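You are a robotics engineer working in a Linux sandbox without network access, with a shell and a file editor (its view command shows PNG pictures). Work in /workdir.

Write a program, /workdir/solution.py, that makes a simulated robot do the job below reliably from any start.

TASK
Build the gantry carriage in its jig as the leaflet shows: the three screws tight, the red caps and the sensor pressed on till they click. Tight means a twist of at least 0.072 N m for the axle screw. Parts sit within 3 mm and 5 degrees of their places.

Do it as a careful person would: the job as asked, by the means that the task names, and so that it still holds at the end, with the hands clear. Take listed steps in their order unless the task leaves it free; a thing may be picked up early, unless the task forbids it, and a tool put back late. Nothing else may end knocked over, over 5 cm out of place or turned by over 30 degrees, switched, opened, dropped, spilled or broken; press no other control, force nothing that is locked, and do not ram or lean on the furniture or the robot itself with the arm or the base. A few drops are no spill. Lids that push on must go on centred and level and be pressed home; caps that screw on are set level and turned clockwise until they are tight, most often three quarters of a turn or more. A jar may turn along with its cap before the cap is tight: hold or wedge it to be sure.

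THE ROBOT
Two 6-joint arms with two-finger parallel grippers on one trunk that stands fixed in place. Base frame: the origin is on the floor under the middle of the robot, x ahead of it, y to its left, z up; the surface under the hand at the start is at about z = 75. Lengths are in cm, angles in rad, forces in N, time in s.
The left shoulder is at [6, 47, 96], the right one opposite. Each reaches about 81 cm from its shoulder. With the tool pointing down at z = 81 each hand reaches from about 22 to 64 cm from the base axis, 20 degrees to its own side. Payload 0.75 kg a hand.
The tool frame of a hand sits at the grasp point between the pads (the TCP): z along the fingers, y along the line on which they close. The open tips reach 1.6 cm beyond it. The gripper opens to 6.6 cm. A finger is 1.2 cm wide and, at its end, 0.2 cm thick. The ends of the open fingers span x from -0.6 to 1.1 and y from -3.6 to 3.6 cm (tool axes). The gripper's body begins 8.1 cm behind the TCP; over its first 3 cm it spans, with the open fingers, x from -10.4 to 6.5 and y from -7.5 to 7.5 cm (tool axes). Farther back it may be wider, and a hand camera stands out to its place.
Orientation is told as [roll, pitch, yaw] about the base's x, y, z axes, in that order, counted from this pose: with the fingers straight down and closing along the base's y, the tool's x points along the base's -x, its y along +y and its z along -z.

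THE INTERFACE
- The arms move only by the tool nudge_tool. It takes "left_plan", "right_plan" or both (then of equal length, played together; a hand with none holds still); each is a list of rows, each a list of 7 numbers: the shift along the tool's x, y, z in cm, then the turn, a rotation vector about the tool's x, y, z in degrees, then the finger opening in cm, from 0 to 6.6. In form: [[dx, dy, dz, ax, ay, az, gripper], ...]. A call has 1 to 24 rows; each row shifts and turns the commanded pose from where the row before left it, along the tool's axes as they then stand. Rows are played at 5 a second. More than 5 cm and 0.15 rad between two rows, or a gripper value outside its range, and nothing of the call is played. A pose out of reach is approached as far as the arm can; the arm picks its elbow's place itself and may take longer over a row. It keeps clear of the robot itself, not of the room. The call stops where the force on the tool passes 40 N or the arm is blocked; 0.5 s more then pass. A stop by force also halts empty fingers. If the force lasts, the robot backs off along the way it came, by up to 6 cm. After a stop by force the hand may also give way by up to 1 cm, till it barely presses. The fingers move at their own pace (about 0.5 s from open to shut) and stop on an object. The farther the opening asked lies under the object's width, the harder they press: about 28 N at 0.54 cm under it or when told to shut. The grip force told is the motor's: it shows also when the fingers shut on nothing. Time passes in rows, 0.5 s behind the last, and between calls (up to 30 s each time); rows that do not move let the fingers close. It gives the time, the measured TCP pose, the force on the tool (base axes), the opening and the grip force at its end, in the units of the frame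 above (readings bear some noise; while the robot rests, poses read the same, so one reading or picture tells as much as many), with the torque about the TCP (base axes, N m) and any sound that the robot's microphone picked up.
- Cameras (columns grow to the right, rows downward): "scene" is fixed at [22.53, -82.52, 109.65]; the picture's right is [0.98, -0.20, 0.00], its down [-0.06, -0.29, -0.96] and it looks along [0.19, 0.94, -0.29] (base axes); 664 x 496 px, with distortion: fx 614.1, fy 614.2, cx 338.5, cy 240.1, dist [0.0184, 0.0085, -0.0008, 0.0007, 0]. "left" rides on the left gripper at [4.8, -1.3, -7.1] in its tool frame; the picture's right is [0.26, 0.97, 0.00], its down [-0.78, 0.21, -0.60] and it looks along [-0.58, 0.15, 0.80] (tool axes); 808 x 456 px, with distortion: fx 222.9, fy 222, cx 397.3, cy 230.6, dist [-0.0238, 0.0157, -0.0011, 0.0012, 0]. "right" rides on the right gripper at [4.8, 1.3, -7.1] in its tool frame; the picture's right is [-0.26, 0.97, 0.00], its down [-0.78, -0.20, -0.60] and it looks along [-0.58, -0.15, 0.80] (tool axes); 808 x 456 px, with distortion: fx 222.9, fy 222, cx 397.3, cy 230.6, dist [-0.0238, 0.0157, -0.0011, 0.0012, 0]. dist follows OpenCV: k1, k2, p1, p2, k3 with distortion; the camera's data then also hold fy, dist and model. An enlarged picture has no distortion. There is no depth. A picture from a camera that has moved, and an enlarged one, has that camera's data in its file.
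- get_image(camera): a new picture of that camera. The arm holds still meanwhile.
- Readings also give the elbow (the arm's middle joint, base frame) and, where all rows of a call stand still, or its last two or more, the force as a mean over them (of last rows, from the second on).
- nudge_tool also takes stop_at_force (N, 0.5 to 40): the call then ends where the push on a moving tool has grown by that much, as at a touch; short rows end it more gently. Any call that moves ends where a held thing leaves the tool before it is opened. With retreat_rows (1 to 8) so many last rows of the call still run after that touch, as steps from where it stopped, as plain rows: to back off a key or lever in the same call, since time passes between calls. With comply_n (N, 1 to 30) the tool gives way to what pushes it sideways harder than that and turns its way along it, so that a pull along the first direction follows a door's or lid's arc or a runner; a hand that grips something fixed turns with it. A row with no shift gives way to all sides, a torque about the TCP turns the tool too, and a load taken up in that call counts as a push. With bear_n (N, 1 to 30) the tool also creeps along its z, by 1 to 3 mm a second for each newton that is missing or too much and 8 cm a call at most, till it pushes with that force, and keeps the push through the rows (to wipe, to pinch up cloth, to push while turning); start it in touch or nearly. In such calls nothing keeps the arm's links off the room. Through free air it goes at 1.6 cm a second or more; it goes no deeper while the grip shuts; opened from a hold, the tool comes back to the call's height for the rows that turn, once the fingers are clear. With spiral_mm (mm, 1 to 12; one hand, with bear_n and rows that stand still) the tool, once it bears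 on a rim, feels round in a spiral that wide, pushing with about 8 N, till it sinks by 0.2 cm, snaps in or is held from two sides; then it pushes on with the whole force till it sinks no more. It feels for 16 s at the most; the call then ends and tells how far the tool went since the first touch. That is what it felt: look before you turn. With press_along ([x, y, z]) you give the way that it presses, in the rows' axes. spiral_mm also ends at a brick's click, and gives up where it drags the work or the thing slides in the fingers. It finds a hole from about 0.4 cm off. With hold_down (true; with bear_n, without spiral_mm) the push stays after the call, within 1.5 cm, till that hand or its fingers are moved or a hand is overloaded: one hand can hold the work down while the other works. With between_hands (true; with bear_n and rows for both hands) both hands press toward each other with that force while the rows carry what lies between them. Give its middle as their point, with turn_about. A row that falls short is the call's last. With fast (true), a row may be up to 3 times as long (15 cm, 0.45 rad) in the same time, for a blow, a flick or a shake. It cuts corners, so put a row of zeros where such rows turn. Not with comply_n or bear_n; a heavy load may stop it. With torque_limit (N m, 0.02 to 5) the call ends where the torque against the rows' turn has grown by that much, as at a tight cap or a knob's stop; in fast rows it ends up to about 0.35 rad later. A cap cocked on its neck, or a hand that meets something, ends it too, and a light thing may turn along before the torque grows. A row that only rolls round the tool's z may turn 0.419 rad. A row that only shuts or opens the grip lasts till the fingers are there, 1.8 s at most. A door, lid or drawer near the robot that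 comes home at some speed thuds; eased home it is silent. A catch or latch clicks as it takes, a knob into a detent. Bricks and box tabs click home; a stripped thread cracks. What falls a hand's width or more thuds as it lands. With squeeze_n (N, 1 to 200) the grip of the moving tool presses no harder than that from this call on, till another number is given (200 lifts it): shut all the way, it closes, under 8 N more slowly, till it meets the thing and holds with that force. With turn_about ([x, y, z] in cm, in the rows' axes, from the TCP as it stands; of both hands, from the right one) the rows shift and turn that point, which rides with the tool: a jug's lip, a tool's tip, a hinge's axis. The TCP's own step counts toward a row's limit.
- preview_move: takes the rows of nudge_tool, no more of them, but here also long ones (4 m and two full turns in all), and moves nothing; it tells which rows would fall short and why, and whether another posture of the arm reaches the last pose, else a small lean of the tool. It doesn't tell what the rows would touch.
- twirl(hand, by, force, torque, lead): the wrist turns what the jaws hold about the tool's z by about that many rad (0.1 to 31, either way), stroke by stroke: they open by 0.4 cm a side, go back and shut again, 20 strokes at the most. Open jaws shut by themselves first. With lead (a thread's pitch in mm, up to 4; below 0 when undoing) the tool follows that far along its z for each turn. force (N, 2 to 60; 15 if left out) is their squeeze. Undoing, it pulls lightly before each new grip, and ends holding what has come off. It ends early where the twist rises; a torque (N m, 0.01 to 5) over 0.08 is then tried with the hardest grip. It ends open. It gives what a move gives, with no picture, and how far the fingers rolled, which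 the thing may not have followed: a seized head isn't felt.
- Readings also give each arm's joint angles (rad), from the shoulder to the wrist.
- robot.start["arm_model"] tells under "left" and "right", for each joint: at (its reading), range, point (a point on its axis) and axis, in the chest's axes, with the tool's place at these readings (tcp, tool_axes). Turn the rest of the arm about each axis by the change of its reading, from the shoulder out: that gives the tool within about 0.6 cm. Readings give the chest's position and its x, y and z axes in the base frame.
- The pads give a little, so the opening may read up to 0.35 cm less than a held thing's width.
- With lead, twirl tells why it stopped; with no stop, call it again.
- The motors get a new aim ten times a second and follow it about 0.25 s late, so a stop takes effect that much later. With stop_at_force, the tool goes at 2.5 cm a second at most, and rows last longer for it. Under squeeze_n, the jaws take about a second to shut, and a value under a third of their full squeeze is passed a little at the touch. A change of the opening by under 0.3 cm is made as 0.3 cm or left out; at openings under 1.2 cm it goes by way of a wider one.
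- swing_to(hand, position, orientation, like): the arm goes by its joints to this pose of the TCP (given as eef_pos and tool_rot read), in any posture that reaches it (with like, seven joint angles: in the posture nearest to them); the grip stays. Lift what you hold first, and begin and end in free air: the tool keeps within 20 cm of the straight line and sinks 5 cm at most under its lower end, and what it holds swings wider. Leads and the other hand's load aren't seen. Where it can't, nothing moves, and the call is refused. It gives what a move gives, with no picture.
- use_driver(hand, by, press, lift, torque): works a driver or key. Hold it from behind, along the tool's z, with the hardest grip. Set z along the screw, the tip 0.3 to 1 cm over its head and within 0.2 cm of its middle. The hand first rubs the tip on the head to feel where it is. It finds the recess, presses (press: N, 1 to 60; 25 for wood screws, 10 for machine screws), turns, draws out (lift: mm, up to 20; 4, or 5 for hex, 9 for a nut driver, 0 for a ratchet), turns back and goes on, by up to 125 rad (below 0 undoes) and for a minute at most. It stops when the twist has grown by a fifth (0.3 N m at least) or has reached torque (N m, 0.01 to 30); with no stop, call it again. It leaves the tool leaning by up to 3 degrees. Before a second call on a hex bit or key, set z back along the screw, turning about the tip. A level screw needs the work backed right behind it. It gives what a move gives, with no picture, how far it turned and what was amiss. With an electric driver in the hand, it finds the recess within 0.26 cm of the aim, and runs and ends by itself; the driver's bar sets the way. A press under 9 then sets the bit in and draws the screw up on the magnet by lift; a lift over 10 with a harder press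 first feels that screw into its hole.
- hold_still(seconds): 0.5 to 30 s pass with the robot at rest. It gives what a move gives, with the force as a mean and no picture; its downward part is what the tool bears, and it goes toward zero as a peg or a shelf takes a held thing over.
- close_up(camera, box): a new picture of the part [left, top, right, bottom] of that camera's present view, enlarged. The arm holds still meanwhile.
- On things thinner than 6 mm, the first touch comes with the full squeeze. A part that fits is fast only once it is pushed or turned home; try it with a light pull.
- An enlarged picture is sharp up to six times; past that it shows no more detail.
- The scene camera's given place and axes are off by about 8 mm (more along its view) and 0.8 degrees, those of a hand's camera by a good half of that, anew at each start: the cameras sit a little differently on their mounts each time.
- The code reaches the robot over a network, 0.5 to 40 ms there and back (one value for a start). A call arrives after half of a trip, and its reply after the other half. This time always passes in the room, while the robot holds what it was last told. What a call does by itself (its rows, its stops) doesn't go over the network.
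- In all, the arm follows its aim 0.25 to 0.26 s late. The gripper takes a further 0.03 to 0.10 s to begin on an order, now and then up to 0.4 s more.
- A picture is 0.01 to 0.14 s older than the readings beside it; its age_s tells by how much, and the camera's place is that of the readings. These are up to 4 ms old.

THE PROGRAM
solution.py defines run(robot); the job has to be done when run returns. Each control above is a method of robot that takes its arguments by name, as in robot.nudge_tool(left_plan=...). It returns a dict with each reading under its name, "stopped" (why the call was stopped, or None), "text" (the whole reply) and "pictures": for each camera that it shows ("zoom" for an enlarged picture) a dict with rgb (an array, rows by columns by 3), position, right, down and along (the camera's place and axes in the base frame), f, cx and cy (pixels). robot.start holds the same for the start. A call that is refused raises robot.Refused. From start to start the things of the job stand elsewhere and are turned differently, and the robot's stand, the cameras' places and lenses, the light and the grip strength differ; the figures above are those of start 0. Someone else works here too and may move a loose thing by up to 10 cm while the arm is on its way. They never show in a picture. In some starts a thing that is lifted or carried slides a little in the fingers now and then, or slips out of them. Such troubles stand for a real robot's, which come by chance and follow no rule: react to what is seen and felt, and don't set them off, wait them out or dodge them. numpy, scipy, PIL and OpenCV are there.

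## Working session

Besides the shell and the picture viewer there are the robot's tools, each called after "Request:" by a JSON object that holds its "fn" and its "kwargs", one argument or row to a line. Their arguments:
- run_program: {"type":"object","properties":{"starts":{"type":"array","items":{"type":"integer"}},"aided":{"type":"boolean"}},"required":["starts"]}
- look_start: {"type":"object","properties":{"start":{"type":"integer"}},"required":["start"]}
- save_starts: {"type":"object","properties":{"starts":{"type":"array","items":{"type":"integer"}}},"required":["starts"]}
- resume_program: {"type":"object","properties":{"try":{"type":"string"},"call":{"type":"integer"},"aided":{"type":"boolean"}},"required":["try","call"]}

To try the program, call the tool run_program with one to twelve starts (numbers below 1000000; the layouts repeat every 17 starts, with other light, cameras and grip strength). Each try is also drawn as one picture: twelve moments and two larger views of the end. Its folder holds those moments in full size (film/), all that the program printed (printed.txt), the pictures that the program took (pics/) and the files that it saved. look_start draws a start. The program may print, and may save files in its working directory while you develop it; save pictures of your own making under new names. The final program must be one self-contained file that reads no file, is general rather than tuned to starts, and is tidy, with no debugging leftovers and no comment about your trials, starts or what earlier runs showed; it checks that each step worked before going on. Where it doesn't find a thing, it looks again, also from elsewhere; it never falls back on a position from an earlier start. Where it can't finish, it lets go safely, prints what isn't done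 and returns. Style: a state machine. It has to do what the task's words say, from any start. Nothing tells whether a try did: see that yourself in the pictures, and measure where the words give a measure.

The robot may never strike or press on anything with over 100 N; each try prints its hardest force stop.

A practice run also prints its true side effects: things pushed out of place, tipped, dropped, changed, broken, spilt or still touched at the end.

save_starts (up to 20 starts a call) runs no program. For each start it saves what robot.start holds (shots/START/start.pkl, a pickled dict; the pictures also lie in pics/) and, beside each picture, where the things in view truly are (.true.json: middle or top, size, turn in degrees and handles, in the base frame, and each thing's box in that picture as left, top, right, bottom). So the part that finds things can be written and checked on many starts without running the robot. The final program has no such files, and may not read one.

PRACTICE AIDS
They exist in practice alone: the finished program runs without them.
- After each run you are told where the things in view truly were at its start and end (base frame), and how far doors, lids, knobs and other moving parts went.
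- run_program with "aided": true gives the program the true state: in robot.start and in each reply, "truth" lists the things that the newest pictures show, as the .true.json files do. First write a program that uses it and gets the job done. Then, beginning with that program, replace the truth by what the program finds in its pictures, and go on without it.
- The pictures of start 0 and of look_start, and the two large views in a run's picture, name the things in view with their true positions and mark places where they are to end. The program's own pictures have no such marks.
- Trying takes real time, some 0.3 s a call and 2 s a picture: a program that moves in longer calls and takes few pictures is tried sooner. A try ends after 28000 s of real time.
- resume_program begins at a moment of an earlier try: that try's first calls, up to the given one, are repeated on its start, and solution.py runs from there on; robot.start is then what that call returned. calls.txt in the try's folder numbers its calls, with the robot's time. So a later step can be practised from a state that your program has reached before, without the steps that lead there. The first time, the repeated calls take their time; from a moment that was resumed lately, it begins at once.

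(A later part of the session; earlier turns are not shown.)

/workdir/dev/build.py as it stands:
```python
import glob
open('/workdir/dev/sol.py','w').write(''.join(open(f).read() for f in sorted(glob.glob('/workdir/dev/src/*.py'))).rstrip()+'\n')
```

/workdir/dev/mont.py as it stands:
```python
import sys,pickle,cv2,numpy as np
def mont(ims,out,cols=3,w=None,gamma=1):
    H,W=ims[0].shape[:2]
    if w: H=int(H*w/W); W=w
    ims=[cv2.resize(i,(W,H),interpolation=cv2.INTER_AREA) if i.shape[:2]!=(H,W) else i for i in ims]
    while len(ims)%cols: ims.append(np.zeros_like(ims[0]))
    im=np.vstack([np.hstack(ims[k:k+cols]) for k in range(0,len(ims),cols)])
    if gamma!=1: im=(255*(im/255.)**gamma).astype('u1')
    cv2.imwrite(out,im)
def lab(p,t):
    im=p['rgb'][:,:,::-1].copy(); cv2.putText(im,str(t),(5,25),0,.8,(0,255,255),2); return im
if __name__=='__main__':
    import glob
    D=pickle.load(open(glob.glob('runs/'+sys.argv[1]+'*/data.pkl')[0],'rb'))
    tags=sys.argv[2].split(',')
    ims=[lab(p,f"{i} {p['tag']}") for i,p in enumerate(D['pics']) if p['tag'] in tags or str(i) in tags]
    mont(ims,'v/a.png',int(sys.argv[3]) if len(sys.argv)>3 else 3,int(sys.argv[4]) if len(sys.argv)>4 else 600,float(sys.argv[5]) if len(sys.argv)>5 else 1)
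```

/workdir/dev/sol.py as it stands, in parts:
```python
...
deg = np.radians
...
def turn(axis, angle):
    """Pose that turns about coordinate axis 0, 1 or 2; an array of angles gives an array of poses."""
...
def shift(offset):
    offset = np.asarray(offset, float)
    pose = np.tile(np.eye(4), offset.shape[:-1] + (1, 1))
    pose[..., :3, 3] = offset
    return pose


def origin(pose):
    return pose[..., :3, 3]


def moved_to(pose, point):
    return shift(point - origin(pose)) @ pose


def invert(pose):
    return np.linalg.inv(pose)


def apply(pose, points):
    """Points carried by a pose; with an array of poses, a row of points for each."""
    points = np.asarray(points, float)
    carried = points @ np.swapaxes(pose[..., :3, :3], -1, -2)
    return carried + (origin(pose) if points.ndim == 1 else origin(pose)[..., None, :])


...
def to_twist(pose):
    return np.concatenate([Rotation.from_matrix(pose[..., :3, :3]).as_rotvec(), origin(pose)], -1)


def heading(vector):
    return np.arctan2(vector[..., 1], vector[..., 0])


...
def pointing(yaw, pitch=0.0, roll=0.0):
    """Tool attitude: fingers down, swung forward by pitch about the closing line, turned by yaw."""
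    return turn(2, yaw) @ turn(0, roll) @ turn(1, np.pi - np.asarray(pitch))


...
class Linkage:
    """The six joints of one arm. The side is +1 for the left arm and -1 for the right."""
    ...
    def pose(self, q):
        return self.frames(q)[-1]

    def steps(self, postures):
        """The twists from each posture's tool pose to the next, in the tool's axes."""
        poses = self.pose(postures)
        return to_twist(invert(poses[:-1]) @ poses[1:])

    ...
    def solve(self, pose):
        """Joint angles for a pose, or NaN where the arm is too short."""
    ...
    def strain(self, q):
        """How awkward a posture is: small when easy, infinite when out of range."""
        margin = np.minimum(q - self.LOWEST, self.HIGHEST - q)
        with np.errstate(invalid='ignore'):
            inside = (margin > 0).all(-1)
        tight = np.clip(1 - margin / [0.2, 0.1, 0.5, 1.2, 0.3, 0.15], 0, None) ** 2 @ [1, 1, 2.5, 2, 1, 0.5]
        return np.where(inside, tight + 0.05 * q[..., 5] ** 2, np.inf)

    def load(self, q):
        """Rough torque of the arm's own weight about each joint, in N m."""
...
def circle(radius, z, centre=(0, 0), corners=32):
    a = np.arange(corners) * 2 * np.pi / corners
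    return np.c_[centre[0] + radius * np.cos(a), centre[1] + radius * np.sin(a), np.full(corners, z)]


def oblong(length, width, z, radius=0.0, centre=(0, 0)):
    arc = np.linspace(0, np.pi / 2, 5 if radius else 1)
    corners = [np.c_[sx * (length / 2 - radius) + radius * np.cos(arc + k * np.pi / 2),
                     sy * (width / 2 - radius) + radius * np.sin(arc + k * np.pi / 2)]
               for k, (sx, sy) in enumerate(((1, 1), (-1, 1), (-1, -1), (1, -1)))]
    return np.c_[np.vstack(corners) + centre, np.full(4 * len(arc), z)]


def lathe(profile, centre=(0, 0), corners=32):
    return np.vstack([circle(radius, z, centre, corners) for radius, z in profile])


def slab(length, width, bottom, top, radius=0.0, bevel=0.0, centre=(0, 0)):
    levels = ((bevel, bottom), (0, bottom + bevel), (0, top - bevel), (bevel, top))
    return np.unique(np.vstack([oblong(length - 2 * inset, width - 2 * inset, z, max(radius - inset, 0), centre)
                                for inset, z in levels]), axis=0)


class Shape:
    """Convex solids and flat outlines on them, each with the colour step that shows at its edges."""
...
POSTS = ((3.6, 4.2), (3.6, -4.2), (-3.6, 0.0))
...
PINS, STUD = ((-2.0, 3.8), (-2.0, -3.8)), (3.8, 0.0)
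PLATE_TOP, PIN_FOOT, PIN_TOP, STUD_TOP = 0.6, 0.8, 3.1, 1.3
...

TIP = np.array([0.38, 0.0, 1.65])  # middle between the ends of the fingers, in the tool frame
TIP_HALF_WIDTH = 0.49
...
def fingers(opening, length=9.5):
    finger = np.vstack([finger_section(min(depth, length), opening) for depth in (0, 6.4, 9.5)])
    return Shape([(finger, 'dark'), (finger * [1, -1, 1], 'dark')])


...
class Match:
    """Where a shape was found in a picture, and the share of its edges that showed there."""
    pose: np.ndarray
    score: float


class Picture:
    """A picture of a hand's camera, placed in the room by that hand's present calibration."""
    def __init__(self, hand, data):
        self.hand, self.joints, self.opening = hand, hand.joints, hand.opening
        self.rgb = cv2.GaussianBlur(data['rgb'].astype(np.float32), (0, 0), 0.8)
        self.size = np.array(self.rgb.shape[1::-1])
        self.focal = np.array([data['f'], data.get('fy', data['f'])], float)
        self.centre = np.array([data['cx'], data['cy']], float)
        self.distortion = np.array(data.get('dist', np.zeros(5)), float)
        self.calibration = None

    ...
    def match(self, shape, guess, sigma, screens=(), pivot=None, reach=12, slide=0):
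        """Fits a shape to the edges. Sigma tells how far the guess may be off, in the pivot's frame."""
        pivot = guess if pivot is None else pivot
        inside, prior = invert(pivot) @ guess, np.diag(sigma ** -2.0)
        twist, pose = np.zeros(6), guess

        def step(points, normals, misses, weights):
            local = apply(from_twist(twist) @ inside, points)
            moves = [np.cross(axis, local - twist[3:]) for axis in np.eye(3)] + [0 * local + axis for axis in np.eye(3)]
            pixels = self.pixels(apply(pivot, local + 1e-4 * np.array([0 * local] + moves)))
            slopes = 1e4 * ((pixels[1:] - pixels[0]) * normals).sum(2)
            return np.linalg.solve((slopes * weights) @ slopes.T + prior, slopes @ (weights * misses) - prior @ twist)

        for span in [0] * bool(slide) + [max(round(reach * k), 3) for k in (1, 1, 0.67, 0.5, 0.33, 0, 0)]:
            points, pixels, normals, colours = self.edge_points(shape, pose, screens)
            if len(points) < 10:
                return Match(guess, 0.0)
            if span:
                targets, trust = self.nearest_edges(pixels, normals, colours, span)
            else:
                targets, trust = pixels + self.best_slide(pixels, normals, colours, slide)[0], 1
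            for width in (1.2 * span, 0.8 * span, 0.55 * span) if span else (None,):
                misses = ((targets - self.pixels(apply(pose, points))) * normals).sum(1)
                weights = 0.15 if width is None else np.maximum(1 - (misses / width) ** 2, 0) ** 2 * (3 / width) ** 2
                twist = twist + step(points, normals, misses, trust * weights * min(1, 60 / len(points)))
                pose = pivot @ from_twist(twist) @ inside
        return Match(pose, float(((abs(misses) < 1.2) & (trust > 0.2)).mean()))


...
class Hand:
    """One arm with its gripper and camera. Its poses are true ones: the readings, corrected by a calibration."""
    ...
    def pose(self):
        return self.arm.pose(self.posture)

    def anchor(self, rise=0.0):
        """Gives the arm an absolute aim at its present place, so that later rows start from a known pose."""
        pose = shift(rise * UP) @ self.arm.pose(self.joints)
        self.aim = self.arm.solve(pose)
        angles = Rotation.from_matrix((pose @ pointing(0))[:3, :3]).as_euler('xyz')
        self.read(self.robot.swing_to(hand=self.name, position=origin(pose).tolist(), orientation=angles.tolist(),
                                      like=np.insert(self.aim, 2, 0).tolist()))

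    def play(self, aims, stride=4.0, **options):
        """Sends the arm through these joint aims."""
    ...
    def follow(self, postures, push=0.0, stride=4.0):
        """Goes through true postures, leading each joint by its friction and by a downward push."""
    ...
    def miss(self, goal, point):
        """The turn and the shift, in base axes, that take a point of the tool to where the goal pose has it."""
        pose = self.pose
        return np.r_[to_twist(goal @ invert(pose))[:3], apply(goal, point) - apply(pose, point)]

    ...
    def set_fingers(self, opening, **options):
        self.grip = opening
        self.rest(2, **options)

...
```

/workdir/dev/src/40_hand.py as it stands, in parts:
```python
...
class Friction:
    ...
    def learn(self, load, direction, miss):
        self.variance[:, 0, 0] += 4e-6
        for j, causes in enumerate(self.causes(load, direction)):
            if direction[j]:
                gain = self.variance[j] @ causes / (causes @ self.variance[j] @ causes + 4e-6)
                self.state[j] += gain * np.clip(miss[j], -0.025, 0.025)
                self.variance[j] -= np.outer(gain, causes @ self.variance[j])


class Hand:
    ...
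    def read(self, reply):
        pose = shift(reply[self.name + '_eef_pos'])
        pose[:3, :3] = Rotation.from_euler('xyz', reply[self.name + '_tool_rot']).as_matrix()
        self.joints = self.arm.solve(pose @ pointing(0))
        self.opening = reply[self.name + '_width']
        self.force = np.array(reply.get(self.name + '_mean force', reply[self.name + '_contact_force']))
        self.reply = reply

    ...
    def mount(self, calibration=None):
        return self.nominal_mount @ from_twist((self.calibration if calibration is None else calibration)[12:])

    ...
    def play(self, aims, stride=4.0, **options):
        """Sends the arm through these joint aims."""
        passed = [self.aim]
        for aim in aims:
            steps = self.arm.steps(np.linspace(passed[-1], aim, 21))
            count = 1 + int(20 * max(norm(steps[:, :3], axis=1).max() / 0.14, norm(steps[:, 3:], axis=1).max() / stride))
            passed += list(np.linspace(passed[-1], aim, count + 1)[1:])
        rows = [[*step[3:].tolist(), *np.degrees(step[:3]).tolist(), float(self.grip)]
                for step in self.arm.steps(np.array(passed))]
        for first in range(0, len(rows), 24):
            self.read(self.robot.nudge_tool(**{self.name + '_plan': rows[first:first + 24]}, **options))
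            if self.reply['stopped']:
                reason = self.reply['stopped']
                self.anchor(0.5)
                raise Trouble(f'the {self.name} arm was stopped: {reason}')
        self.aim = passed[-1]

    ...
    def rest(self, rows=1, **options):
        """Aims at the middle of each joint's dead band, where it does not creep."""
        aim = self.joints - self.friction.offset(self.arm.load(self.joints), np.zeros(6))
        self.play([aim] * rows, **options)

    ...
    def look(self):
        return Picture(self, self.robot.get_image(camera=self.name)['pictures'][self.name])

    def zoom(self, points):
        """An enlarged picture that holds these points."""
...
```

View /workdir/runs/011_start20/film.png

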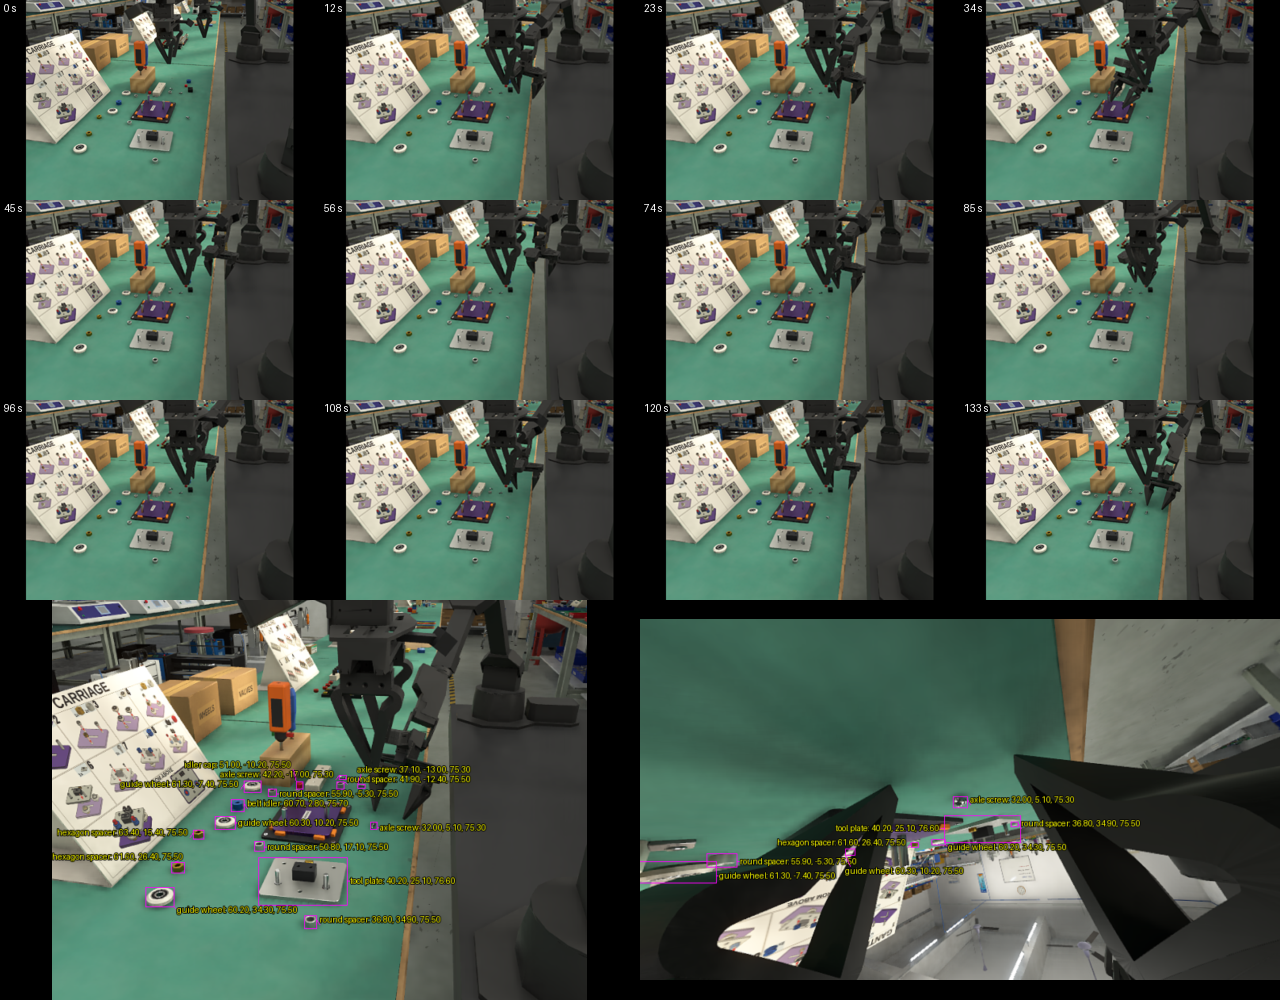

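```bash
cd /workdir; sed -n 35,75p runs/011_start20/calls.txt | tr '\n' ';'; python3 - <<'E'
import sys; sys.path.insert(0,'dev')
from sol import *
np.set_printoptions(precision=2,suppress=True,linewidth=250)
rng=np.random.default_rng(1); arm=Linkage(-1)
for k in range(9):
    d=rng.uniform(35,68); az=rng.uniform(0.9,1.2); P=arm.shoulder+[d*np.cos(az),d*np.sin(az),-13]
    pitch=np.arcsin(np.clip((d-52)/20,0,.7)); G=shift(P)@pointing(az+rng.uniform(-.3,.3),pitch)
    print(k,P,arm.solve(G),arm.load(arm.solve(G)))
E
```

```text
35 36.4 s nudge_tool;36 37.1 s nudge_tool;37 37.9 s nudge_tool;38 38.6 s nudge_tool;39 39.3 s nudge_tool;40 40.0 s nudge_tool;41 40.7 s nudge_tool;42 41.5 s nudge_tool;43 42.3 s nudge_tool;44 45.0 s nudge_tool;45 45.9 s nudge_tool;46 46.8 s nudge_tool;47 47.8 s nudge_tool;48 48.8 s nudge_tool;49 49.7 s nudge_tool;50 50.6 s nudge_tool;51 51.6 s nudge_tool;52 52.5 s nudge_tool;53 53.5 s nudge_tool;54 54.4 s nudge_tool;55 55.1 s nudge_tool;56 56.4 s nudge_tool;57 57.7 s nudge_tool;58 59.0 s nudge_tool;59 60.8 s nudge_tool;60 63.3 s nudge_tool;61 64.0 s nudge_tool;62 64.7 s nudge_tool;63 65.4 s nudge_tool;64 66.1 s nudge_tool;65 66.8 s nudge_tool;66 67.6 s nudge_tool;67 68.3 s nudge_tool;68 69.0 s nudge_tool;69 69.7 s nudge_tool;70 70.5 s nudge_tool;71 71.2 s nudge_tool;72 72.5 s nudge_tool;73 73.5 s nudge_tool;74 74.5 s nudge_tool;75 75.4 s nudge_tool;0 [25.52  1.08 83.  ] [ 1.19  0.72  1.25 -0.    1.17  0.21] [ 0.    8.69  3.59 -0.    0.   -0.  ]
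1 [42.18  8.56 83.  ] [ 1.01  0.83  1.25 -0.14  0.29  0.18] [0.   9.4  3.91 0.03 0.5  0.  ]
2 [38.47  6.19 83.  ] [ 1.02  0.77  1.26  0.03  0.57 -0.06] [ 0.    9.14  3.86 -0.01  0.37 -0.  ]
3 [ 21.45 -14.58  83.  ] [ 1.13  0.27  2.04  0.    0.83 -0.02] [ 0.    5.78  2.87  0.   -0.   -0.  ]
4 [25.3  -5.38 83.  ] [ 1.14  0.53  1.59 -0.    1.01  0.12] [ 0.    7.6   3.31 -0.    0.   -0.  ]
5 [35.46 -6.64 83.  ] [ 0.94  0.65  1.37 -0.    1.12  0.06] [0.   8.34 3.5  0.   0.   0.  ]
6 [ 29.28 -12.39  83.  ] [ 0.98  0.42  1.79  0.    0.93 -0.15] [0.   6.84 3.12 0.   0.   0.  ]
7 [28.19 -8.71 83.  ] [ 1.05  0.49  1.67  0.    0.98 -0.29] [ 0.    7.3   3.24 -0.    0.   -0.  ]
8 [35.23 12.99 83.  ] [ 1.11  0.84  1.22  0.07  0.3  -0.09] [ 0.    9.47  3.93 -0.01  0.5   0.  ]
```

```bash
cd /workdir; cat > solution.py <<'E'
import sys; sys.path.insert(0,'/workdir/dev')
from sol import *
np.set_printoptions(precision=1,suppress=True,linewidth=250)
def run(robot):
    L,R=Hand(robot,'left'),Hand(robot,'right')
    for h in (L,R):
        h.anchor(2); h.follow([h.arm.solve(shift([28,45*h.side,106])@pointing(0))])
    h=R
    h.follow([h.arm.solve(shift([30,-15,92])@pointing(1.1))])
    A=h.arm.pose(h.aim)
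    def pv(G):
        t=to_twist(invert(A)@G)
        return robot.preview_move(right_plan=[[*t[3:].tolist(),*np.degrees(t[:3]).tolist(),6.6]])
    for x,z,yaw in ((21.45,83,1.1),(21.45,76.5,1.1),(24,76.5,1.1),(21.45,76.5,0),(24,76.5,0),(27,76.5,0),(21.45,76.5,3.)):
        r=pv(shift([x,-14.6,z])@pointing(yaw)); print(x,z,yaw,r['text'])
    print(r.keys())
    G=shift([21.45,-14.58,83])@pointing(1.13)
    for z in (6,3,0,-3):
        h.play([h.arm.solve(shift([0,0,z])@G)]); print(z,h.miss(shift([0,0,z])@G,TIP)[3:]*10,1e3*(h.joints-h.aim),h.force)
    print(h.reply['text'])
E
```

```text
(no output)
```

Request:
{"fn": "run_program", "kwargs": {
  "starts": [20],
  "aided": true
}}

```text
start 20: the program ran to its end; ended at 13 s after 16 calls; force stops 0; side effects: none; picture: runs/012_start20/film.png
truly, at the start (base frame, cm): round spacer middle [41.9, -12.4, 75.5], turned -148.0 degrees; round spacer middle [50.8, 17.1, 75.5], turned 27.0 degrees; hexagon spacer middle [63.4, 15.4, 75.5], turned -120.0 degrees; round spacer middle [55.9, -5.3, 75.5], turned -27.0 degrees; round spacer middle [36.8, 34.9, 75.5], turned -85.0 degrees; hexagon spacer middle [61.6, 26.4, 75.5], turned 136.0 degrees; guide wheel middle [61.3, -7.4, 75.5], turned -99.0 degrees; guide wheel middle [60.2, 34.3, 75.5], turned 3.0 degrees; guide wheel middle [60.3, 10.2, 75.5], turned 166.0 degrees; tool plate middle [40.2, 25.1, 76.6], turned -176.0 degrees; belt idler middle [35.2, -27.6, 75.7], turned 113.0 degrees; belt idler middle [60.7, 2.8, 75.7], turned -113.0 degrees; axle screw middle [31.1, 8.4, 75.3], turned -103.0 degrees; axle screw middle [37.1, -13.0, 75.3], turned -38.0 degrees; axle screw middle [42.2, -17.0, 75.3], turned 132.0 degrees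; idler cap middle [51.0, -10.2, 75.5], turned 49.0 degrees
truly, at the end (base frame, cm): round spacer middle [41.9, -12.4, 75.5], turned -148.0 degrees; round spacer middle [50.8, 17.1, 75.5], turned 27.0 degrees; hexagon spacer middle [63.4, 15.4, 75.5], turned -120.0 degrees; round spacer middle [55.9, -5.3, 75.5], turned -27.0 degrees; round spacer middle [36.8, 34.9, 75.5], turned -85.0 degrees; hexagon spacer middle [61.6, 26.4, 75.5], turned 136.0 degrees; guide wheel middle [61.3, -7.4, 75.5], turned -99.0 degrees; guide wheel middle [60.2, 34.3, 75.5], turned 3.0 degrees; guide wheel middle [60.3, 10.2, 75.5], turned 166.0 degrees; tool plate middle [40.2, 25.1, 76.6], turned -176.0 degrees; belt idler middle [35.2, -27.6, 75.7], turned 113.0 degrees; belt idler middle [60.7, 2.8, 75.7], turned -113.0 degrees; axle screw middle [31.1, 8.4, 75.3], turned -103.0 degrees; axle screw middle [37.1, -13.0, 75.3], turned -38.0 degrees; axle screw middle [42.2, -17.0, 75.3], turned 132.0 degrees; idler cap middle [51.0, -10.2, 75.5], turned 49.0 degrees
21.45 83 1.1 right hand would fall short: row 1 (row 1: the arm would meet the robot's body; short by 0.8 cm and 0.0 rad; no clear posture reaches the last pose from here)
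21.45 76.5 1.1 right hand would fall short: row 1 (row 1: the arm would meet the robot's body; short by 4.5 cm and 0.0 rad; no clear posture reaches the last pose from here)
24 76.5 1.1 right hand would fall short: row 1 (row 1: the arm would meet the robot's body; short by 0.9 cm and 0.0 rad; no clear posture reaches the last pose from here; it does with the tool turned by [-0.227, 0.122, 0.0] rad about the base axes)
21.45 76.5 0 every row is in reach
24 76.5 0 every row is in reach
27 76.5 0 every row is in reach
21.45 76.5 3.0 every row is in reach
dict_keys(['stopped', 'text', 'every row is in reach', 'truth', 'pictures'])
6 [0.8 2.2 7.1] [-1.2 22.3 -3.1  1.   6.8 -0.7] [ 4.4  5.4 -1.5]
3 [ 0.4  1.6 -0.7] [-2.1 -1.6 -0.4  2.5  9.1 -2.6] [1.6 0.5 3.2]
0 [  0.7   1.5 -13.8] [ -1.3 -31.2 -11.4   2.5  49.7  -3.9] [-0.4  1.5  2.6]
-3 [  0.7   1.6 -43.5] [  -1.4 -103.4  -29.4    2.5  139.8   -4. ] [0.6 1.3 3.2]
time_s: 13.2
left_eef_pos: [27.72, 45.15, 106.09]
left_tool_rot: [-0.004, 0.0, 0.0]
left_contact_force: [2.7, -0.8, 1.3]
left_ft_torque: [0.03, -0.04, 0.04]
left_width: 6.6
left_grip_force: 0.2
left_joint angles: [0.08, -0.468, 0.0, 2.018, 0.003, 1.592, 0.08]
left_elbow: [-2.21, 47.69, 125.49]
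right_eef_pos: [21.39, -14.73, 84.35]
right_tool_rot: [0.002, 0.007, 1.131]
right_contact_force: [0.6, 1.3, 3.2]
right_ft_torque: [-0.09, 0.09, -0.06]
right_width: 6.6
right_grip_force: 0.0
right_joint angles: [1.126, 0.243, 0.0, 2.03, 0.002, 0.876, -0.007]
right_elbow: [11.6, -35.29, 123.72]
right hand out of reach, approached as far as the arm can: row 1 (row 1: the arm would meet the robot's body; short by 3.2 cm and 0.0 rad)
right joints allow a turn about the tool's z of: [2.269, 0.0]
chest position: [0.01, -0.01, 96.0]
chest axes: [[1.0, 0.0, 0.0], [0.0, 1.0, 0.0], [0.0, 0.0, 1.0]]
```

```bash
cd /workdir; cat > solution.py <<'E'
import sys,re; sys.path.insert(0,'/workdir/dev')
from sol import *
np.set_printoptions(precision=1,suppress=True,linewidth=250)
def run(robot):
    L,R=Hand(robot,'left'),Hand(robot,'right')
    for h in (L,R):
        h.anchor(2); h.follow([h.arm.solve(shift([28,45*h.side,106])@pointing(0))])
    h=R
    h.follow([h.arm.solve(shift([30,-15,92])@pointing(1.1))])
    def pv(Gs,w):
        q=[h.aim]+list(np.linspace(h.aim,h.arm.solve(Gs[0]),6)[1:])+[h.arm.solve(G) for G in Gs[1:]]
        if np.isnan(q).any(): return np.nan
        r=robot.preview_move(right_plan=[[*t[3:].tolist(),*np.degrees(t[:3]).tolist(),w] for t in h.arm.steps(np.array(q))])
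        m=re.findall(r'short by ([\d.]+) cm',r['text'])
        return float(m[-1]) if m else 0.
    for y,w in ((-14.6,6.6),(-14.6,2.5),(-3,6.6),(-42,6.6)):
        print('y',y,'w',w)
        for yaw in (-90,-60,-30,0,30,60,90,120,150,180):
            # slide towards the robot at table height
            print(yaw,[round(10+pv([shift([32,y,z])@pointing(deg(yaw)),shift([10,y,z])@pointing(deg(yaw))],w),1) for z in (76.7,80,84,88)])
    for w in (2.5,):
        h.set_fingers(w)
        for yaw in (0,60,90,120):
            y=-14.6
            print(yaw,[round(10+pv([shift([32,y,z])@pointing(deg(yaw)),shift([10,y,z])@pointing(deg(yaw))],w),1) for z in (76.7,80,84,88)])
E
```

```text
(no output)
```

Request:
{"fn": "run_program", "kwargs": {
  "starts": [20],
  "aided": true
}}

```text
start 20: the program ran to its end; ended at 11 s after 182 calls; force stops 0; side effects: none; picture: runs/013_start20/film.png
truly, at the start (base frame, cm): round spacer middle [41.9, -12.4, 75.5], turned -148.0 degrees; round spacer middle [50.8, 17.1, 75.5], turned 27.0 degrees; hexagon spacer middle [63.4, 15.4, 75.5], turned -120.0 degrees; round spacer middle [55.9, -5.3, 75.5], turned -27.0 degrees; round spacer middle [36.8, 34.9, 75.5], turned -85.0 degrees; hexagon spacer middle [61.6, 26.4, 75.5], turned 136.0 degrees; guide wheel middle [61.3, -7.4, 75.5], turned -99.0 degrees; guide wheel middle [60.2, 34.3, 75.5], turned 3.0 degrees; guide wheel middle [60.3, 10.2, 75.5], turned 166.0 degrees; tool plate middle [40.2, 25.1, 76.6], turned -176.0 degrees; belt idler middle [35.2, -27.6, 75.7], turned 113.0 degrees; belt idler middle [60.7, 2.8, 75.7], turned -113.0 degrees; axle screw middle [31.1, 8.4, 75.3], turned -103.0 degrees; axle screw middle [37.1, -13.0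, 75.3], turned -38.0 degrees; axle screw middle [42.2, -17.0, 75.3], turned 132.0 degrees; idler cap middle [51.0, -10.2, 75.5], turned 49.0 degrees
truly, at the end (base frame, cm): round spacer middle [41.9, -12.4, 75.5], turned -148.0 degrees; round spacer middle [50.8, 17.1, 75.5], turned 27.0 degrees; hexagon spacer middle [63.4, 15.4, 75.5], turned -120.0 degrees; round spacer middle [55.9, -5.3, 75.5], turned -27.0 degrees; round spacer middle [36.8, 34.9, 75.5], turned -85.0 degrees; hexagon spacer middle [61.6, 26.4, 75.5], turned 136.0 degrees; guide wheel middle [61.3, -7.4, 75.5], turned -99.0 degrees; guide wheel middle [60.2, 34.3, 75.5], turned 3.0 degrees; guide wheel middle [60.3, 10.2, 75.5], turned 166.0 degrees; tool plate middle [40.2, 25.1, 76.6], turned -176.0 degrees; belt idler middle [35.2, -27.6, 75.7], turned 113.0 degrees; belt idler middle [60.7, 2.8, 75.7], turned -113.0 degrees; axle screw middle [31.1, 8.4, 75.3], turned -103.0 degrees; axle screw middle [37.1, -13.0, 75.3], turned -38.0 degrees; axle screw middle [42.2, -17.0, 75.3], turned 132.0 degrees; idler cap middle [51.0, -10.2, 75.5], turned 49.0 degrees
y -14.6 w 6.6
-90 [23.7, 23.6, 21.8, 10.0]
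-60 [24.5, 23.8, 21.7, 10.0]
-30 [23.2, 22.3, 20.7, 10.0]
0 [20.6, 19.6, 19.0, 10.0]
30 [23.2, 22.4, 20.8, 10.0]
60 [24.3, 23.6, 21.9, 10.0]
90 [23.8, 23.6, 21.9, 10.0]
120 [24.3, 23.8, 21.4, 10.0]
150 [23.2, 22.4, 20.1, 10.0]
180 [20.5, 19.9, 18.3, 10.0]
y -14.6 w 2.5
-90 [23.7, 23.6, 21.8, 10.0]
-60 [24.5, 23.8, 21.7, 10.0]
-30 [23.2, 22.3, 20.7, 10.0]
0 [20.6, 19.6, 19.0, 10.0]
30 [23.2, 22.4, 20.8, 10.0]
60 [24.3, 23.6, 21.9, 10.0]
90 [23.8, 23.6, 21.9, 10.0]
120 [24.3, 23.8, 21.4, 10.0]
150 [23.2, 22.4, 20.1, 10.0]
180 [20.5, 19.9, 18.3, 10.0]
y -3 w 6.6
-90 [23.7, 23.5, 21.8, 10.0]
-60 [24.5, 23.8, 21.7, 10.0]
-30 [23.2, 22.2, 20.7, 10.0]
0 [20.6, 19.6, 19.1, 10.0]
30 [23.2, 22.4, 20.8, 10.0]
60 [24.3, 23.6, 21.8, 10.0]
90 [23.8, 23.6, 21.8, 10.0]
120 [24.3, 23.8, 21.4, 10.0]
150 [23.2, 22.4, 20.1, 10.0]
180 [20.5, 19.9, 18.3, 10.0]
y -42 w 6.6
-90 [24.4, 24.2, 22.5, 20.7]
-60 [24.5, 24.2, 22.5, 20.7]
-30 [23.2, 22.2, 21.3, 19.6]
0 [22.5, 21.8, 19.2, 18.0]
30 [23.1, 22.6, 20.6, 17.7]
60 [24.3, 23.6, 21.9, 19.8]
90 [24.5, 24.0, 22.3, 20.6]
120 [24.5, 24.2, 22.5, 20.4]
150 [24.5, 22.4, 21.2, 19.2]
180 [27.9, 26.2, 22.2, 18.7]
0 [20.6, 19.6, 19.1, 10.0]
60 [22.6, 21.9, 20.1, 10.0]
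90 [21.9, 21.5, 19.8, 10.0]
120 [22.5, 21.9, 19.6, 10.0]
```

```bash
cd /workdir; ls shots/3 shots/3/pics; python3 -c "
import json,glob
f=glob.glob('shots/3/pics/*left*.true.json')[0]; d=json.load(open(f)); print(json.dumps(d)[:900])"; cat dev/an4.py | head -40; cat dev/calib0.py | head -60
```

```text
shots/3:
pics
start.pkl

shots/3/pics:
000_left.json
000_left.png
000_left.true.json
000_right.json
000_right.png
000_right.true.json
000_scene.json
000_scene.png
000_scene.true.json
{"time_s": 0.0, "things": [{"name": "round spacer", "centre": [41.9, -12.4, 75.5], "size": [1.6, 1.6, 1.0], "yaw": -148.0, "tilt": 0, "foot_top_z": [75.0, 76.0], "box": [124, 71, 145, 85]}, {"name": "round spacer", "centre": [50.8, 17.1, 75.5], "size": [1.6, 1.6, 1.0], "yaw": 27.0, "tilt": 0, "foot_top_z": [75.0, 76.0], "box": [330, 177, 340, 188]}, {"name": "hexagon spacer", "centre": [63.4, 15.4, 75.5], "size": [2.0, 1.7, 1.0], "yaw": -120.0, "tilt": 0, "foot_top_z": [75.0, 76.0], "box": [317, 230, 327, 238]}, {"name": "round spacer", "centre": [55.9, -5.3, 75.5], "size": [1.6, 1.6, 1.0], "yaw": -27.0, "tilt": 0, "foot_top_z": [75.0, 76.0]}, {"name": "round spacer", "centre": [36.8, 34.9, 75.5], "size": [1.6, 1.6, 1.0], "yaw": -85.0, "tilt": 0, "foot_top_z": [75.0, 76.0], "box": [447, 123, 459, 134]}, {"name": "hexagon spacer", "centre": [61.6, 26.5, 75.5], "size": [2.0, 1.7, 1.0], "ya
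from kin import *
np.set_printoptions(precision=1,suppress=True,linewidth=250,sign=' ')
D=pickle.load(open('runs/008_start0/data.pkl','rb')); L=D['log']; h='right'
for k in list(range(82,112))+list(range(164,273)):
    _,A,r=L[k]; M=pose(r,h); q=ik(h,M); qc=ik(h,A); Z=rz(-q[0])
    print(k,r['time_s'],'res',(q-qc)*1e3,'jr',(joints(r,h)-qc)[[1,2,4]]*1e3,'F',Z@r[h+'_contact_force'],'cart',Z@(M[:3,3]-A[:3,3])*10, 'z',A[2,3].round(1))
# offline: camera poses for start 0 from the PnP set (run 005), as a function of the camera pose given with a picture
import sys; sys.path.insert(0,'/workdir/dev')
from kin import *
from scipy.optimize import least_squares
def grav(h,q):
    M,P,A=fk(h,q,True); pts=[(P[1]+P[2])/2,(P[2]+P[3])/2,P[3]*.6+M[:3,3]*.4]; m=[.8,.8,.9]; first=[2,3,6]
    t=np.zeros(6)
    for c,mm,k in zip(pts,m,first): t[:k]+=(np.cross(A,c-P)@[0,0,-9.81*mm]/100)[:k]
    return t
def model(h,x,p):
    q=ik(h,campose(p)@inv(mount(h))); return fk(h,q+x[6:12]+x[12:18]*grav(h,q))@mount(h)@T(rm(x[:3]),x[3:6])
if __name__=='__main__':
    np.set_printoptions(precision=3,suppress=True,linewidth=200)
    D=pickle.load(open('runs/005_start0/data.pkl.pnp','rb')); X={}
    for h in SG:
        L=[(p,r) for i,p,r in D if p['cam']==h and len(r[1])>=5]
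        sg=np.r_[[.005]*3,[.4]*3,[.05]*6,[.005]*6]
        f=lambda x:np.concatenate([(proj(p,model(h,x,p),r[1])[0]-r[2]).ravel() for p,r in L]+[x/sg])
        s=least_squares(f,np.zeros(18),loss='soft_l1'); X[h]=s.x; print(np.degrees(s.x[:3]),s.x[3:6],np.degrees(s.x[6:]),np.median(abs(s.fun)))
    pickle.dump(X,open('dev/x0.pkl','wb'))
```

```bash
cd /workdir; python3 - <<'E'
import pickle,cv2,numpy as np
D=pickle.load(open('runs/007_start0/data.pkl','rb'))['pics']
L=[p for p in D if p['tag']=='fw']
ims=[L[i]['rgb'][:,:,::-1] for i in (0,4,5,9)]
cv2.imwrite('v/a.png',np.vstack([np.hstack(ims[:2]),np.hstack(ims[2:])]))
E
```

```text
(no output)
```

View /workdir/v/a.png

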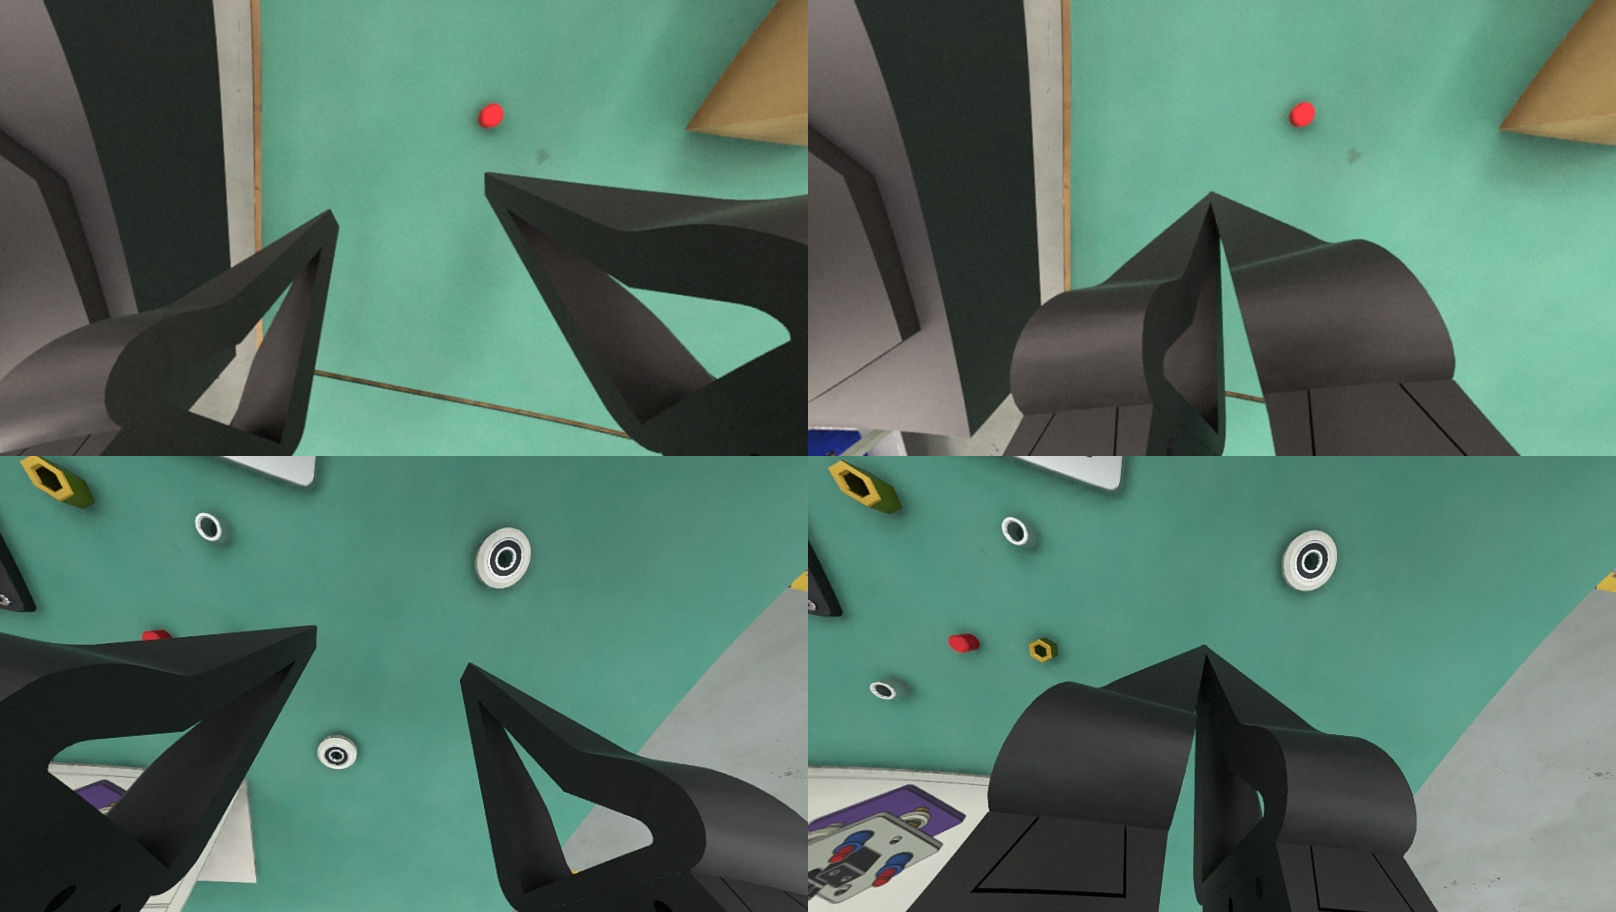

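```bash
cd /workdir; head -12 dev/geo.py; python3 - <<'E'
import pickle,cv2,numpy as np
D=pickle.load(open('runs/006_start0/data.pkl','rb'))['pics']
ims=[]
for i,c in((85,(435,235)),(87,(460,220)),(89,(440,250)),(97,(450,245)),(99,(440,230)),(101,(450,235))):
    print(D[i]['f'],D[i]['tag'])
    ims.append(cv2.resize(D[i]['rgb'][c[1]-110:c[1]+110,c[0]-120:c[0]+120,::-1],None,fx=2,fy=2,interpolation=cv2.INTER_CUBIC))
cv2.imwrite('v/a.png',np.vstack([np.hstack(ims[:3]),np.hstack(ims[3:])]))
E
```

```text
import sys; sys.path.insert(0,'/workdir/dev')
from edge import *
from calib0 import model
from mont import mont
from scipy.optimize import least_squares
np.set_printoptions(precision=3,suppress=True,linewidth=200)
X0=pickle.load(open('dev/x0.pkl','rb')); D=pickle.load(open('runs/006_start0/data.pkl','rb'))['pics']
def verts(sl): return np.vstack([P for P,k in sl[0]]+[P for P,k in sl[1]])
def refine(build,g,free,pics,Wp,sig,R=14,shift=20,rounds=5,C0=None,show='v/a.png',cols=3):
    V=[View(p) for p in pics]; Xp=[inv(model(p['cam'],X0[p['cam']],p))@Wp for p in pics] if C0 is None else C0; Xs=list(Xp)
    for it in range(rounds):
        m=Model(*build(g)); rs=[]
1321.4 screw
1319.7 screw
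1321.4 screw
1321.4 screw
1319.7 screw
1321.4 screw
```

View /workdir/v/a.png

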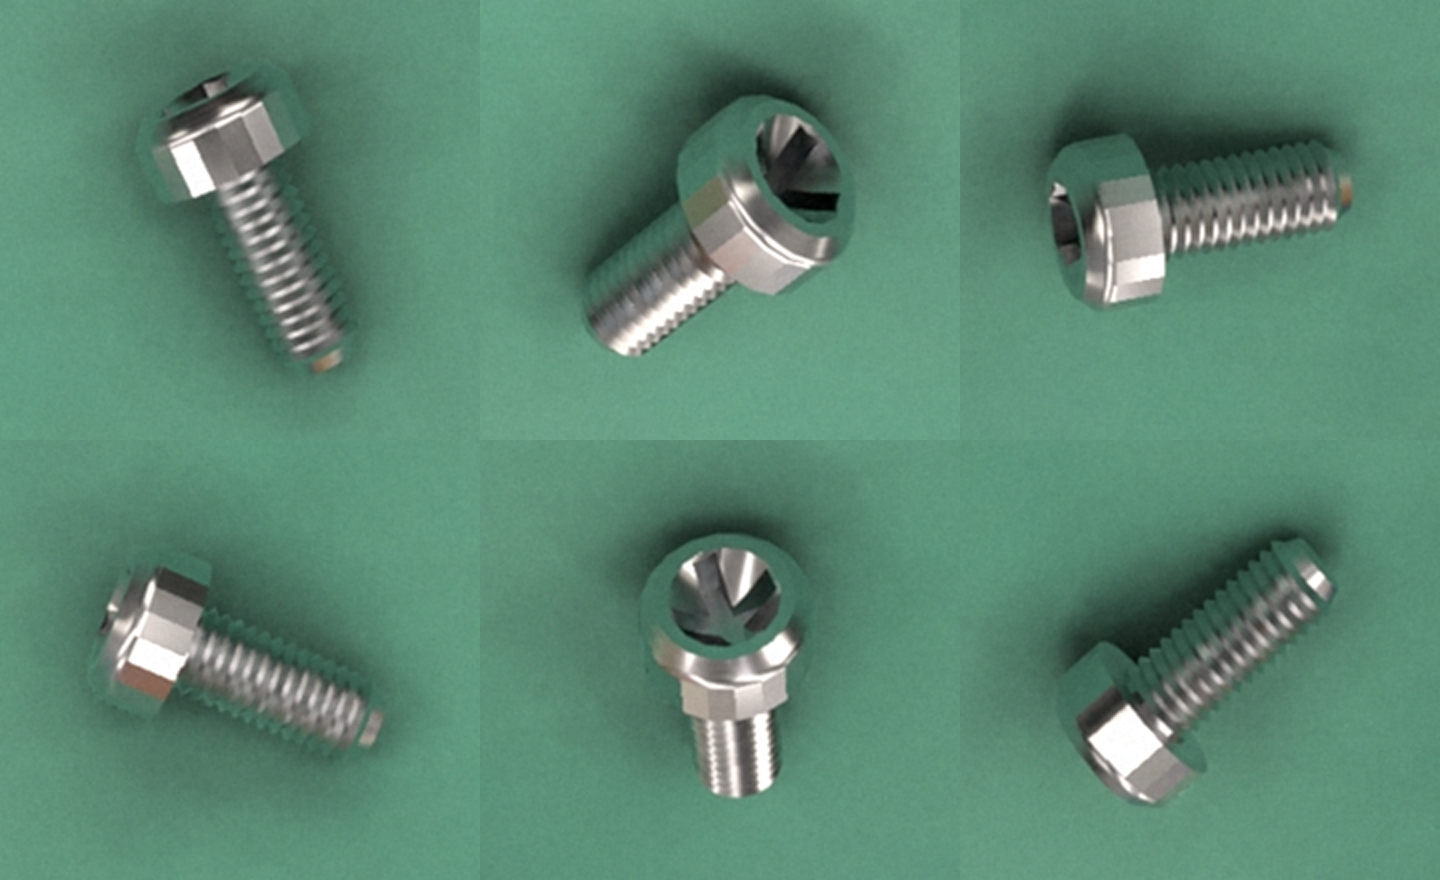

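```bash
cd /workdir; python3 - <<'E'
p='dev/src/20_shapes.py'; s=open(p).read()
a=s.index("TIP = np.array(")
s=s[:a]+'''ROUND_SPACER = Shape([(lathe([(0.75, 0), (0.8, 0.05), (0.8, 0.95), (0.75, 1)]), None)],
                     [(circle(0.75, 1), 'light'), (circle(0.6, 1), 'dark')])
HEX_SPACER = Shape([(lathe([(0.94, 0), (0.98, 0.04), (0.98, 0.96), (0.94, 1)], corners=6), 'warm')],
                   [(circle(0.6, 1, corners=6), 'dark')])
WHEEL = Shape([(lathe([(1.61, 0), (1.95, 0.3), (1.95, 0.8), (1.61, 1.1)]), 'light')],
              [(circle(1.15, 1.1), 'dark'), (circle(0.73, 1.1), 'light')])
PLATE = Shape([(slab(10.4, 12.4, 0, PLATE_TOP, 0.7, 0.04), None),
               (slab(2.4, 3.6, 0.5, 2.6, 0.25, 0.1, (0.2, 0)), 'dark'), (slab(0.7, 1.3, 0.55, STUD_TOP, 0, 0.08, STUD), 'warm')]
              + [(lathe(profile, pin), 'any') for pin in PINS for profile in (
                  [(0.4, PIN_FOOT), (0.4, PIN_TOP - 0.12), (0.28, PIN_TOP)], [(0.6, PLATE_TOP), (0.6, PIN_FOOT)])],
              [(oblong(10.3, 12.3, PLATE_TOP, 0.65), 'light')] + [(circle(0.35, PLATE_TOP, post), 'any') for post in POSTS])
SCREW = Shape([(lathe([(0.18, 0), (0.25, 0.07), (0.25, 1.2)], corners=16), 'any'),
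               (lathe([(0.45, 1.2), (0.45, 1.44), (0.41, 1.54), (0.33, 1.6)], corners=16), 'any')],
              [(circle(0.26, 1.6), 'any')])
IDLER = Shape([(lathe([(1.2, 0), (1.2, 0.1), (1.05, 0.2)]), 'blue'), (lathe([(1.05, 0.2), (1.05, 1.2)]), None),
               (lathe([(1.05, 1.2), (1.2, 1.3), (1.2, 1.4)]), 'blue')], [(circle(0.5, 1.4), 'dark')])
CAP = Shape([(lathe([(0.67, 0), (0.7, 0.03), (0.7, 0.98), (0.58, 1.1)]), 'red')])
SENSOR = Shape([(slab(1.6, 2.8, 0, 1.04, 0, 0.05), 'dark')]
               + [(slab(1.6, 0.95, 1.0, 2.2, 0, 0.06, (0, y)), 'dark') for y in (0.92, -0.92)],
               [(circle(0.14, 2.22, (0, y), 12), 'red') for y in (0.92, -0.92)])

'''+s[a:]
open(p,'w').write(s)

p='dev/src/30_pictures.py'; s=open(p).read()
s=s.replace('''    """Where a shape was found in a picture, and the share of its edges that showed there."""
    pose: np.ndarray
    score: float
''','''    """Where a shape was found in a picture, the share of its edges that showed, and the fit's covariance."""
    pose: np.ndarray
    score: float
    covariance: np.ndarray = None
''')
s=s.replace('''            return np.linalg.solve((slopes * weights) @ slopes.T + prior, slopes @ (weights * misses) - prior @ twist)
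''','''            covariance = invert((slopes * weights) @ slopes.T + prior)
            return covariance @ (slopes @ (weights * misses) - prior @ twist), covariance
''')
s=s.replace('''                twist = twist + step(points, normals, misses, trust * weights * min(1, 60 / len(points)))
''','''                change, covariance = step(points, normals, misses, trust * weights * min(1, 60 / len(points)))
                twist = twist + change
''')
s=s.replace("(trust > 0.2)).mean()))","(trust > 0.2)).mean()), covariance)")
s=s.replace('''        self.hand, self.joints, self.opening = hand, hand.joints, hand.opening
''','''        self.hand, self.joints, self.opening = hand, hand.joints, hand.opening
        self.data = data
''')
open(p,'w').write(s)

p='dev/src/40_hand.py'; s=open(p).read()
s=s.replace('''            if self.reply['stopped']:
                reason = self.reply['stopped']
''','''            if self.reply['stopped'] or 'out of reach' in self.reply['text']:
                reason = self.reply['stopped'] or 'it fell short'
''')
s=s.replace("np.clip(miss[j], -0.025, 0.025)","np.clip(miss[j], -0.012, 0.012)")
open(p,'w').write(s)
E
cat > solution.py <<'E'
import sys,re,pickle; sys.path.insert(0,'/workdir/dev')
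from sol import *
np.set_printoptions(precision=1,suppress=True,linewidth=250)
SIGHT=np.array([-.12,0,.993])
def overlooking(h,point,z,swing,lean,spin):
    att=pointing(heading(point-h.arm.shoulder)+h.side*swing,lean)@turn(2,h.side*spin)
    sight=apply(att,SIGHT); eye=origin(att@h.mount())
    return moved_to(att,point-eye-sight*(point[2]-z-eye[2])/sight[2])
def run(robot):
    L,R=Hand(robot,'left'),Hand(robot,'right'); out=[]
    def keep(p,tag): out.append(dict(hand=p.hand.name,joints=p.joints,opening=p.opening,data=p.data,tag=tag))
    for h in (L,R): keep(Picture(h,h.lens),'start')
    for h in (L,R):
        h.anchor(max(0,102-origin(h.pose)[2])); h.grip=0; h.follow([h.arm.solve(shift([27,45*h.side,104])@pointing(0))])
    J=np.array([42,0,76.])
    for h in (L,R):
        V=[((34,38),0,0,0),((58,40),0,20,0),((30,12),0,15,0),(None,0,20,0),(None,30,25,80),(None,-30,25,-80),(None,0,35,150),((58,8),0,40,0),((56,22),0,30,-60),((40,26),0,10,60)]
        for k,(P,sw,le,sp) in enumerate(V):
            G=overlooking(h,J if P is None else np.array([P[0],P[1]*h.side,75.]),101,*deg([sw,le,sp])); q=h.arm.solve(G)
            if not np.isfinite(h.arm.strain(q)): print('no',k,q,origin(G)); continue
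            if k==len(V)-1: h.grip=4.0
            h.follow([q]); h.rest()
            keep(h.look(),'wide')
            if P is None: keep(h.zoom(J+oblong(26,36,0)*[1,1,0]),'jig')
        keep(h.zoom(apply(h.pose,fingers(4.,2.5).points)),'fingers')
        h.follow([h.arm.solve(shift([27,45*h.side,104])@pointing(0))])
    pickle.dump(dict(pics=out,start=robot.start),open('data.pkl','wb'))
E
python3 dev/build.py; python3 - <<'E'
import sys; sys.path.insert(0,'/workdir'); sys.path.insert(0,'/workdir/dev')
from solution import *
import pickle
class Rb: start=pickle.load(open('/workdir/shots/0/start.pkl','rb'))
h=Hand(Rb,'left'); J=np.array([42,0,76.])
np.set_printoptions(precision=2)
V=[((34,38),0,0,0),((58,40),0,20,0),((30,12),0,15,0),(None,0,20,0),(None,30,25,80),(None,-30,25,-80),(None,0,35,150),((58,8),0,40,0),((56,22),0,30,-60),((40,26),0,10,60)]
for P,sw,le,sp in V:
    G=overlooking(h,J if P is None else np.array([P[0],P[1]*h.side,75.]),101,*deg([sw,le,sp])); q=h.arm.solve(G); print(origin(G),q,h.arm.strain(q))
E
```

```text
[ 35.15  38.98 101.  ] [ 0.27 -0.17  1.93  0.    1.38 -0.04] 8.968448517744038e-05
[ 49.45  42.44 101.  ] [ 0.1   0.05  1.72  0.01  1.02 -0.04] 7.951164399190535e-05
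[ 27.53  17.87 101.  ] [ 0.93 -0.14  1.92  0.01  1.1  -0.05] 0.00010242000697209135
[ 37.97   7.36 101.  ] [ 0.89  0.29  1.39  0.01  1.11 -0.03] 5.180426804698746e-05
[ 32.47   3.47 101.  ] [ 1.14  0.3   1.39 -0.32  1.13 -0.56] 0.015804463955314187
[ 41.07  12.93 101.  ] [0.65 0.24 1.49 0.34 1.12 0.5 ] 0.012510160503641727
[ 30.66  12.75 101.  ] [ 0.96 -0.13  2.01 -0.04  0.65 -2.55] 0.32616452299294596
[ 41.12  22.26 101.  ] [ 0.6  -0.13  2.05  0.05  0.53 -0.08] 0.1214376956993996
[ 41.93  29.98 101.  ] [ 0.44 -0.17  2.02  0.02  0.77  1.01] 0.050785527591090764
[ 37.38  27.58 101.  ] [ 0.55 -0.07  1.83 -0.    1.21 -1.05] 0.054721748022423015
```

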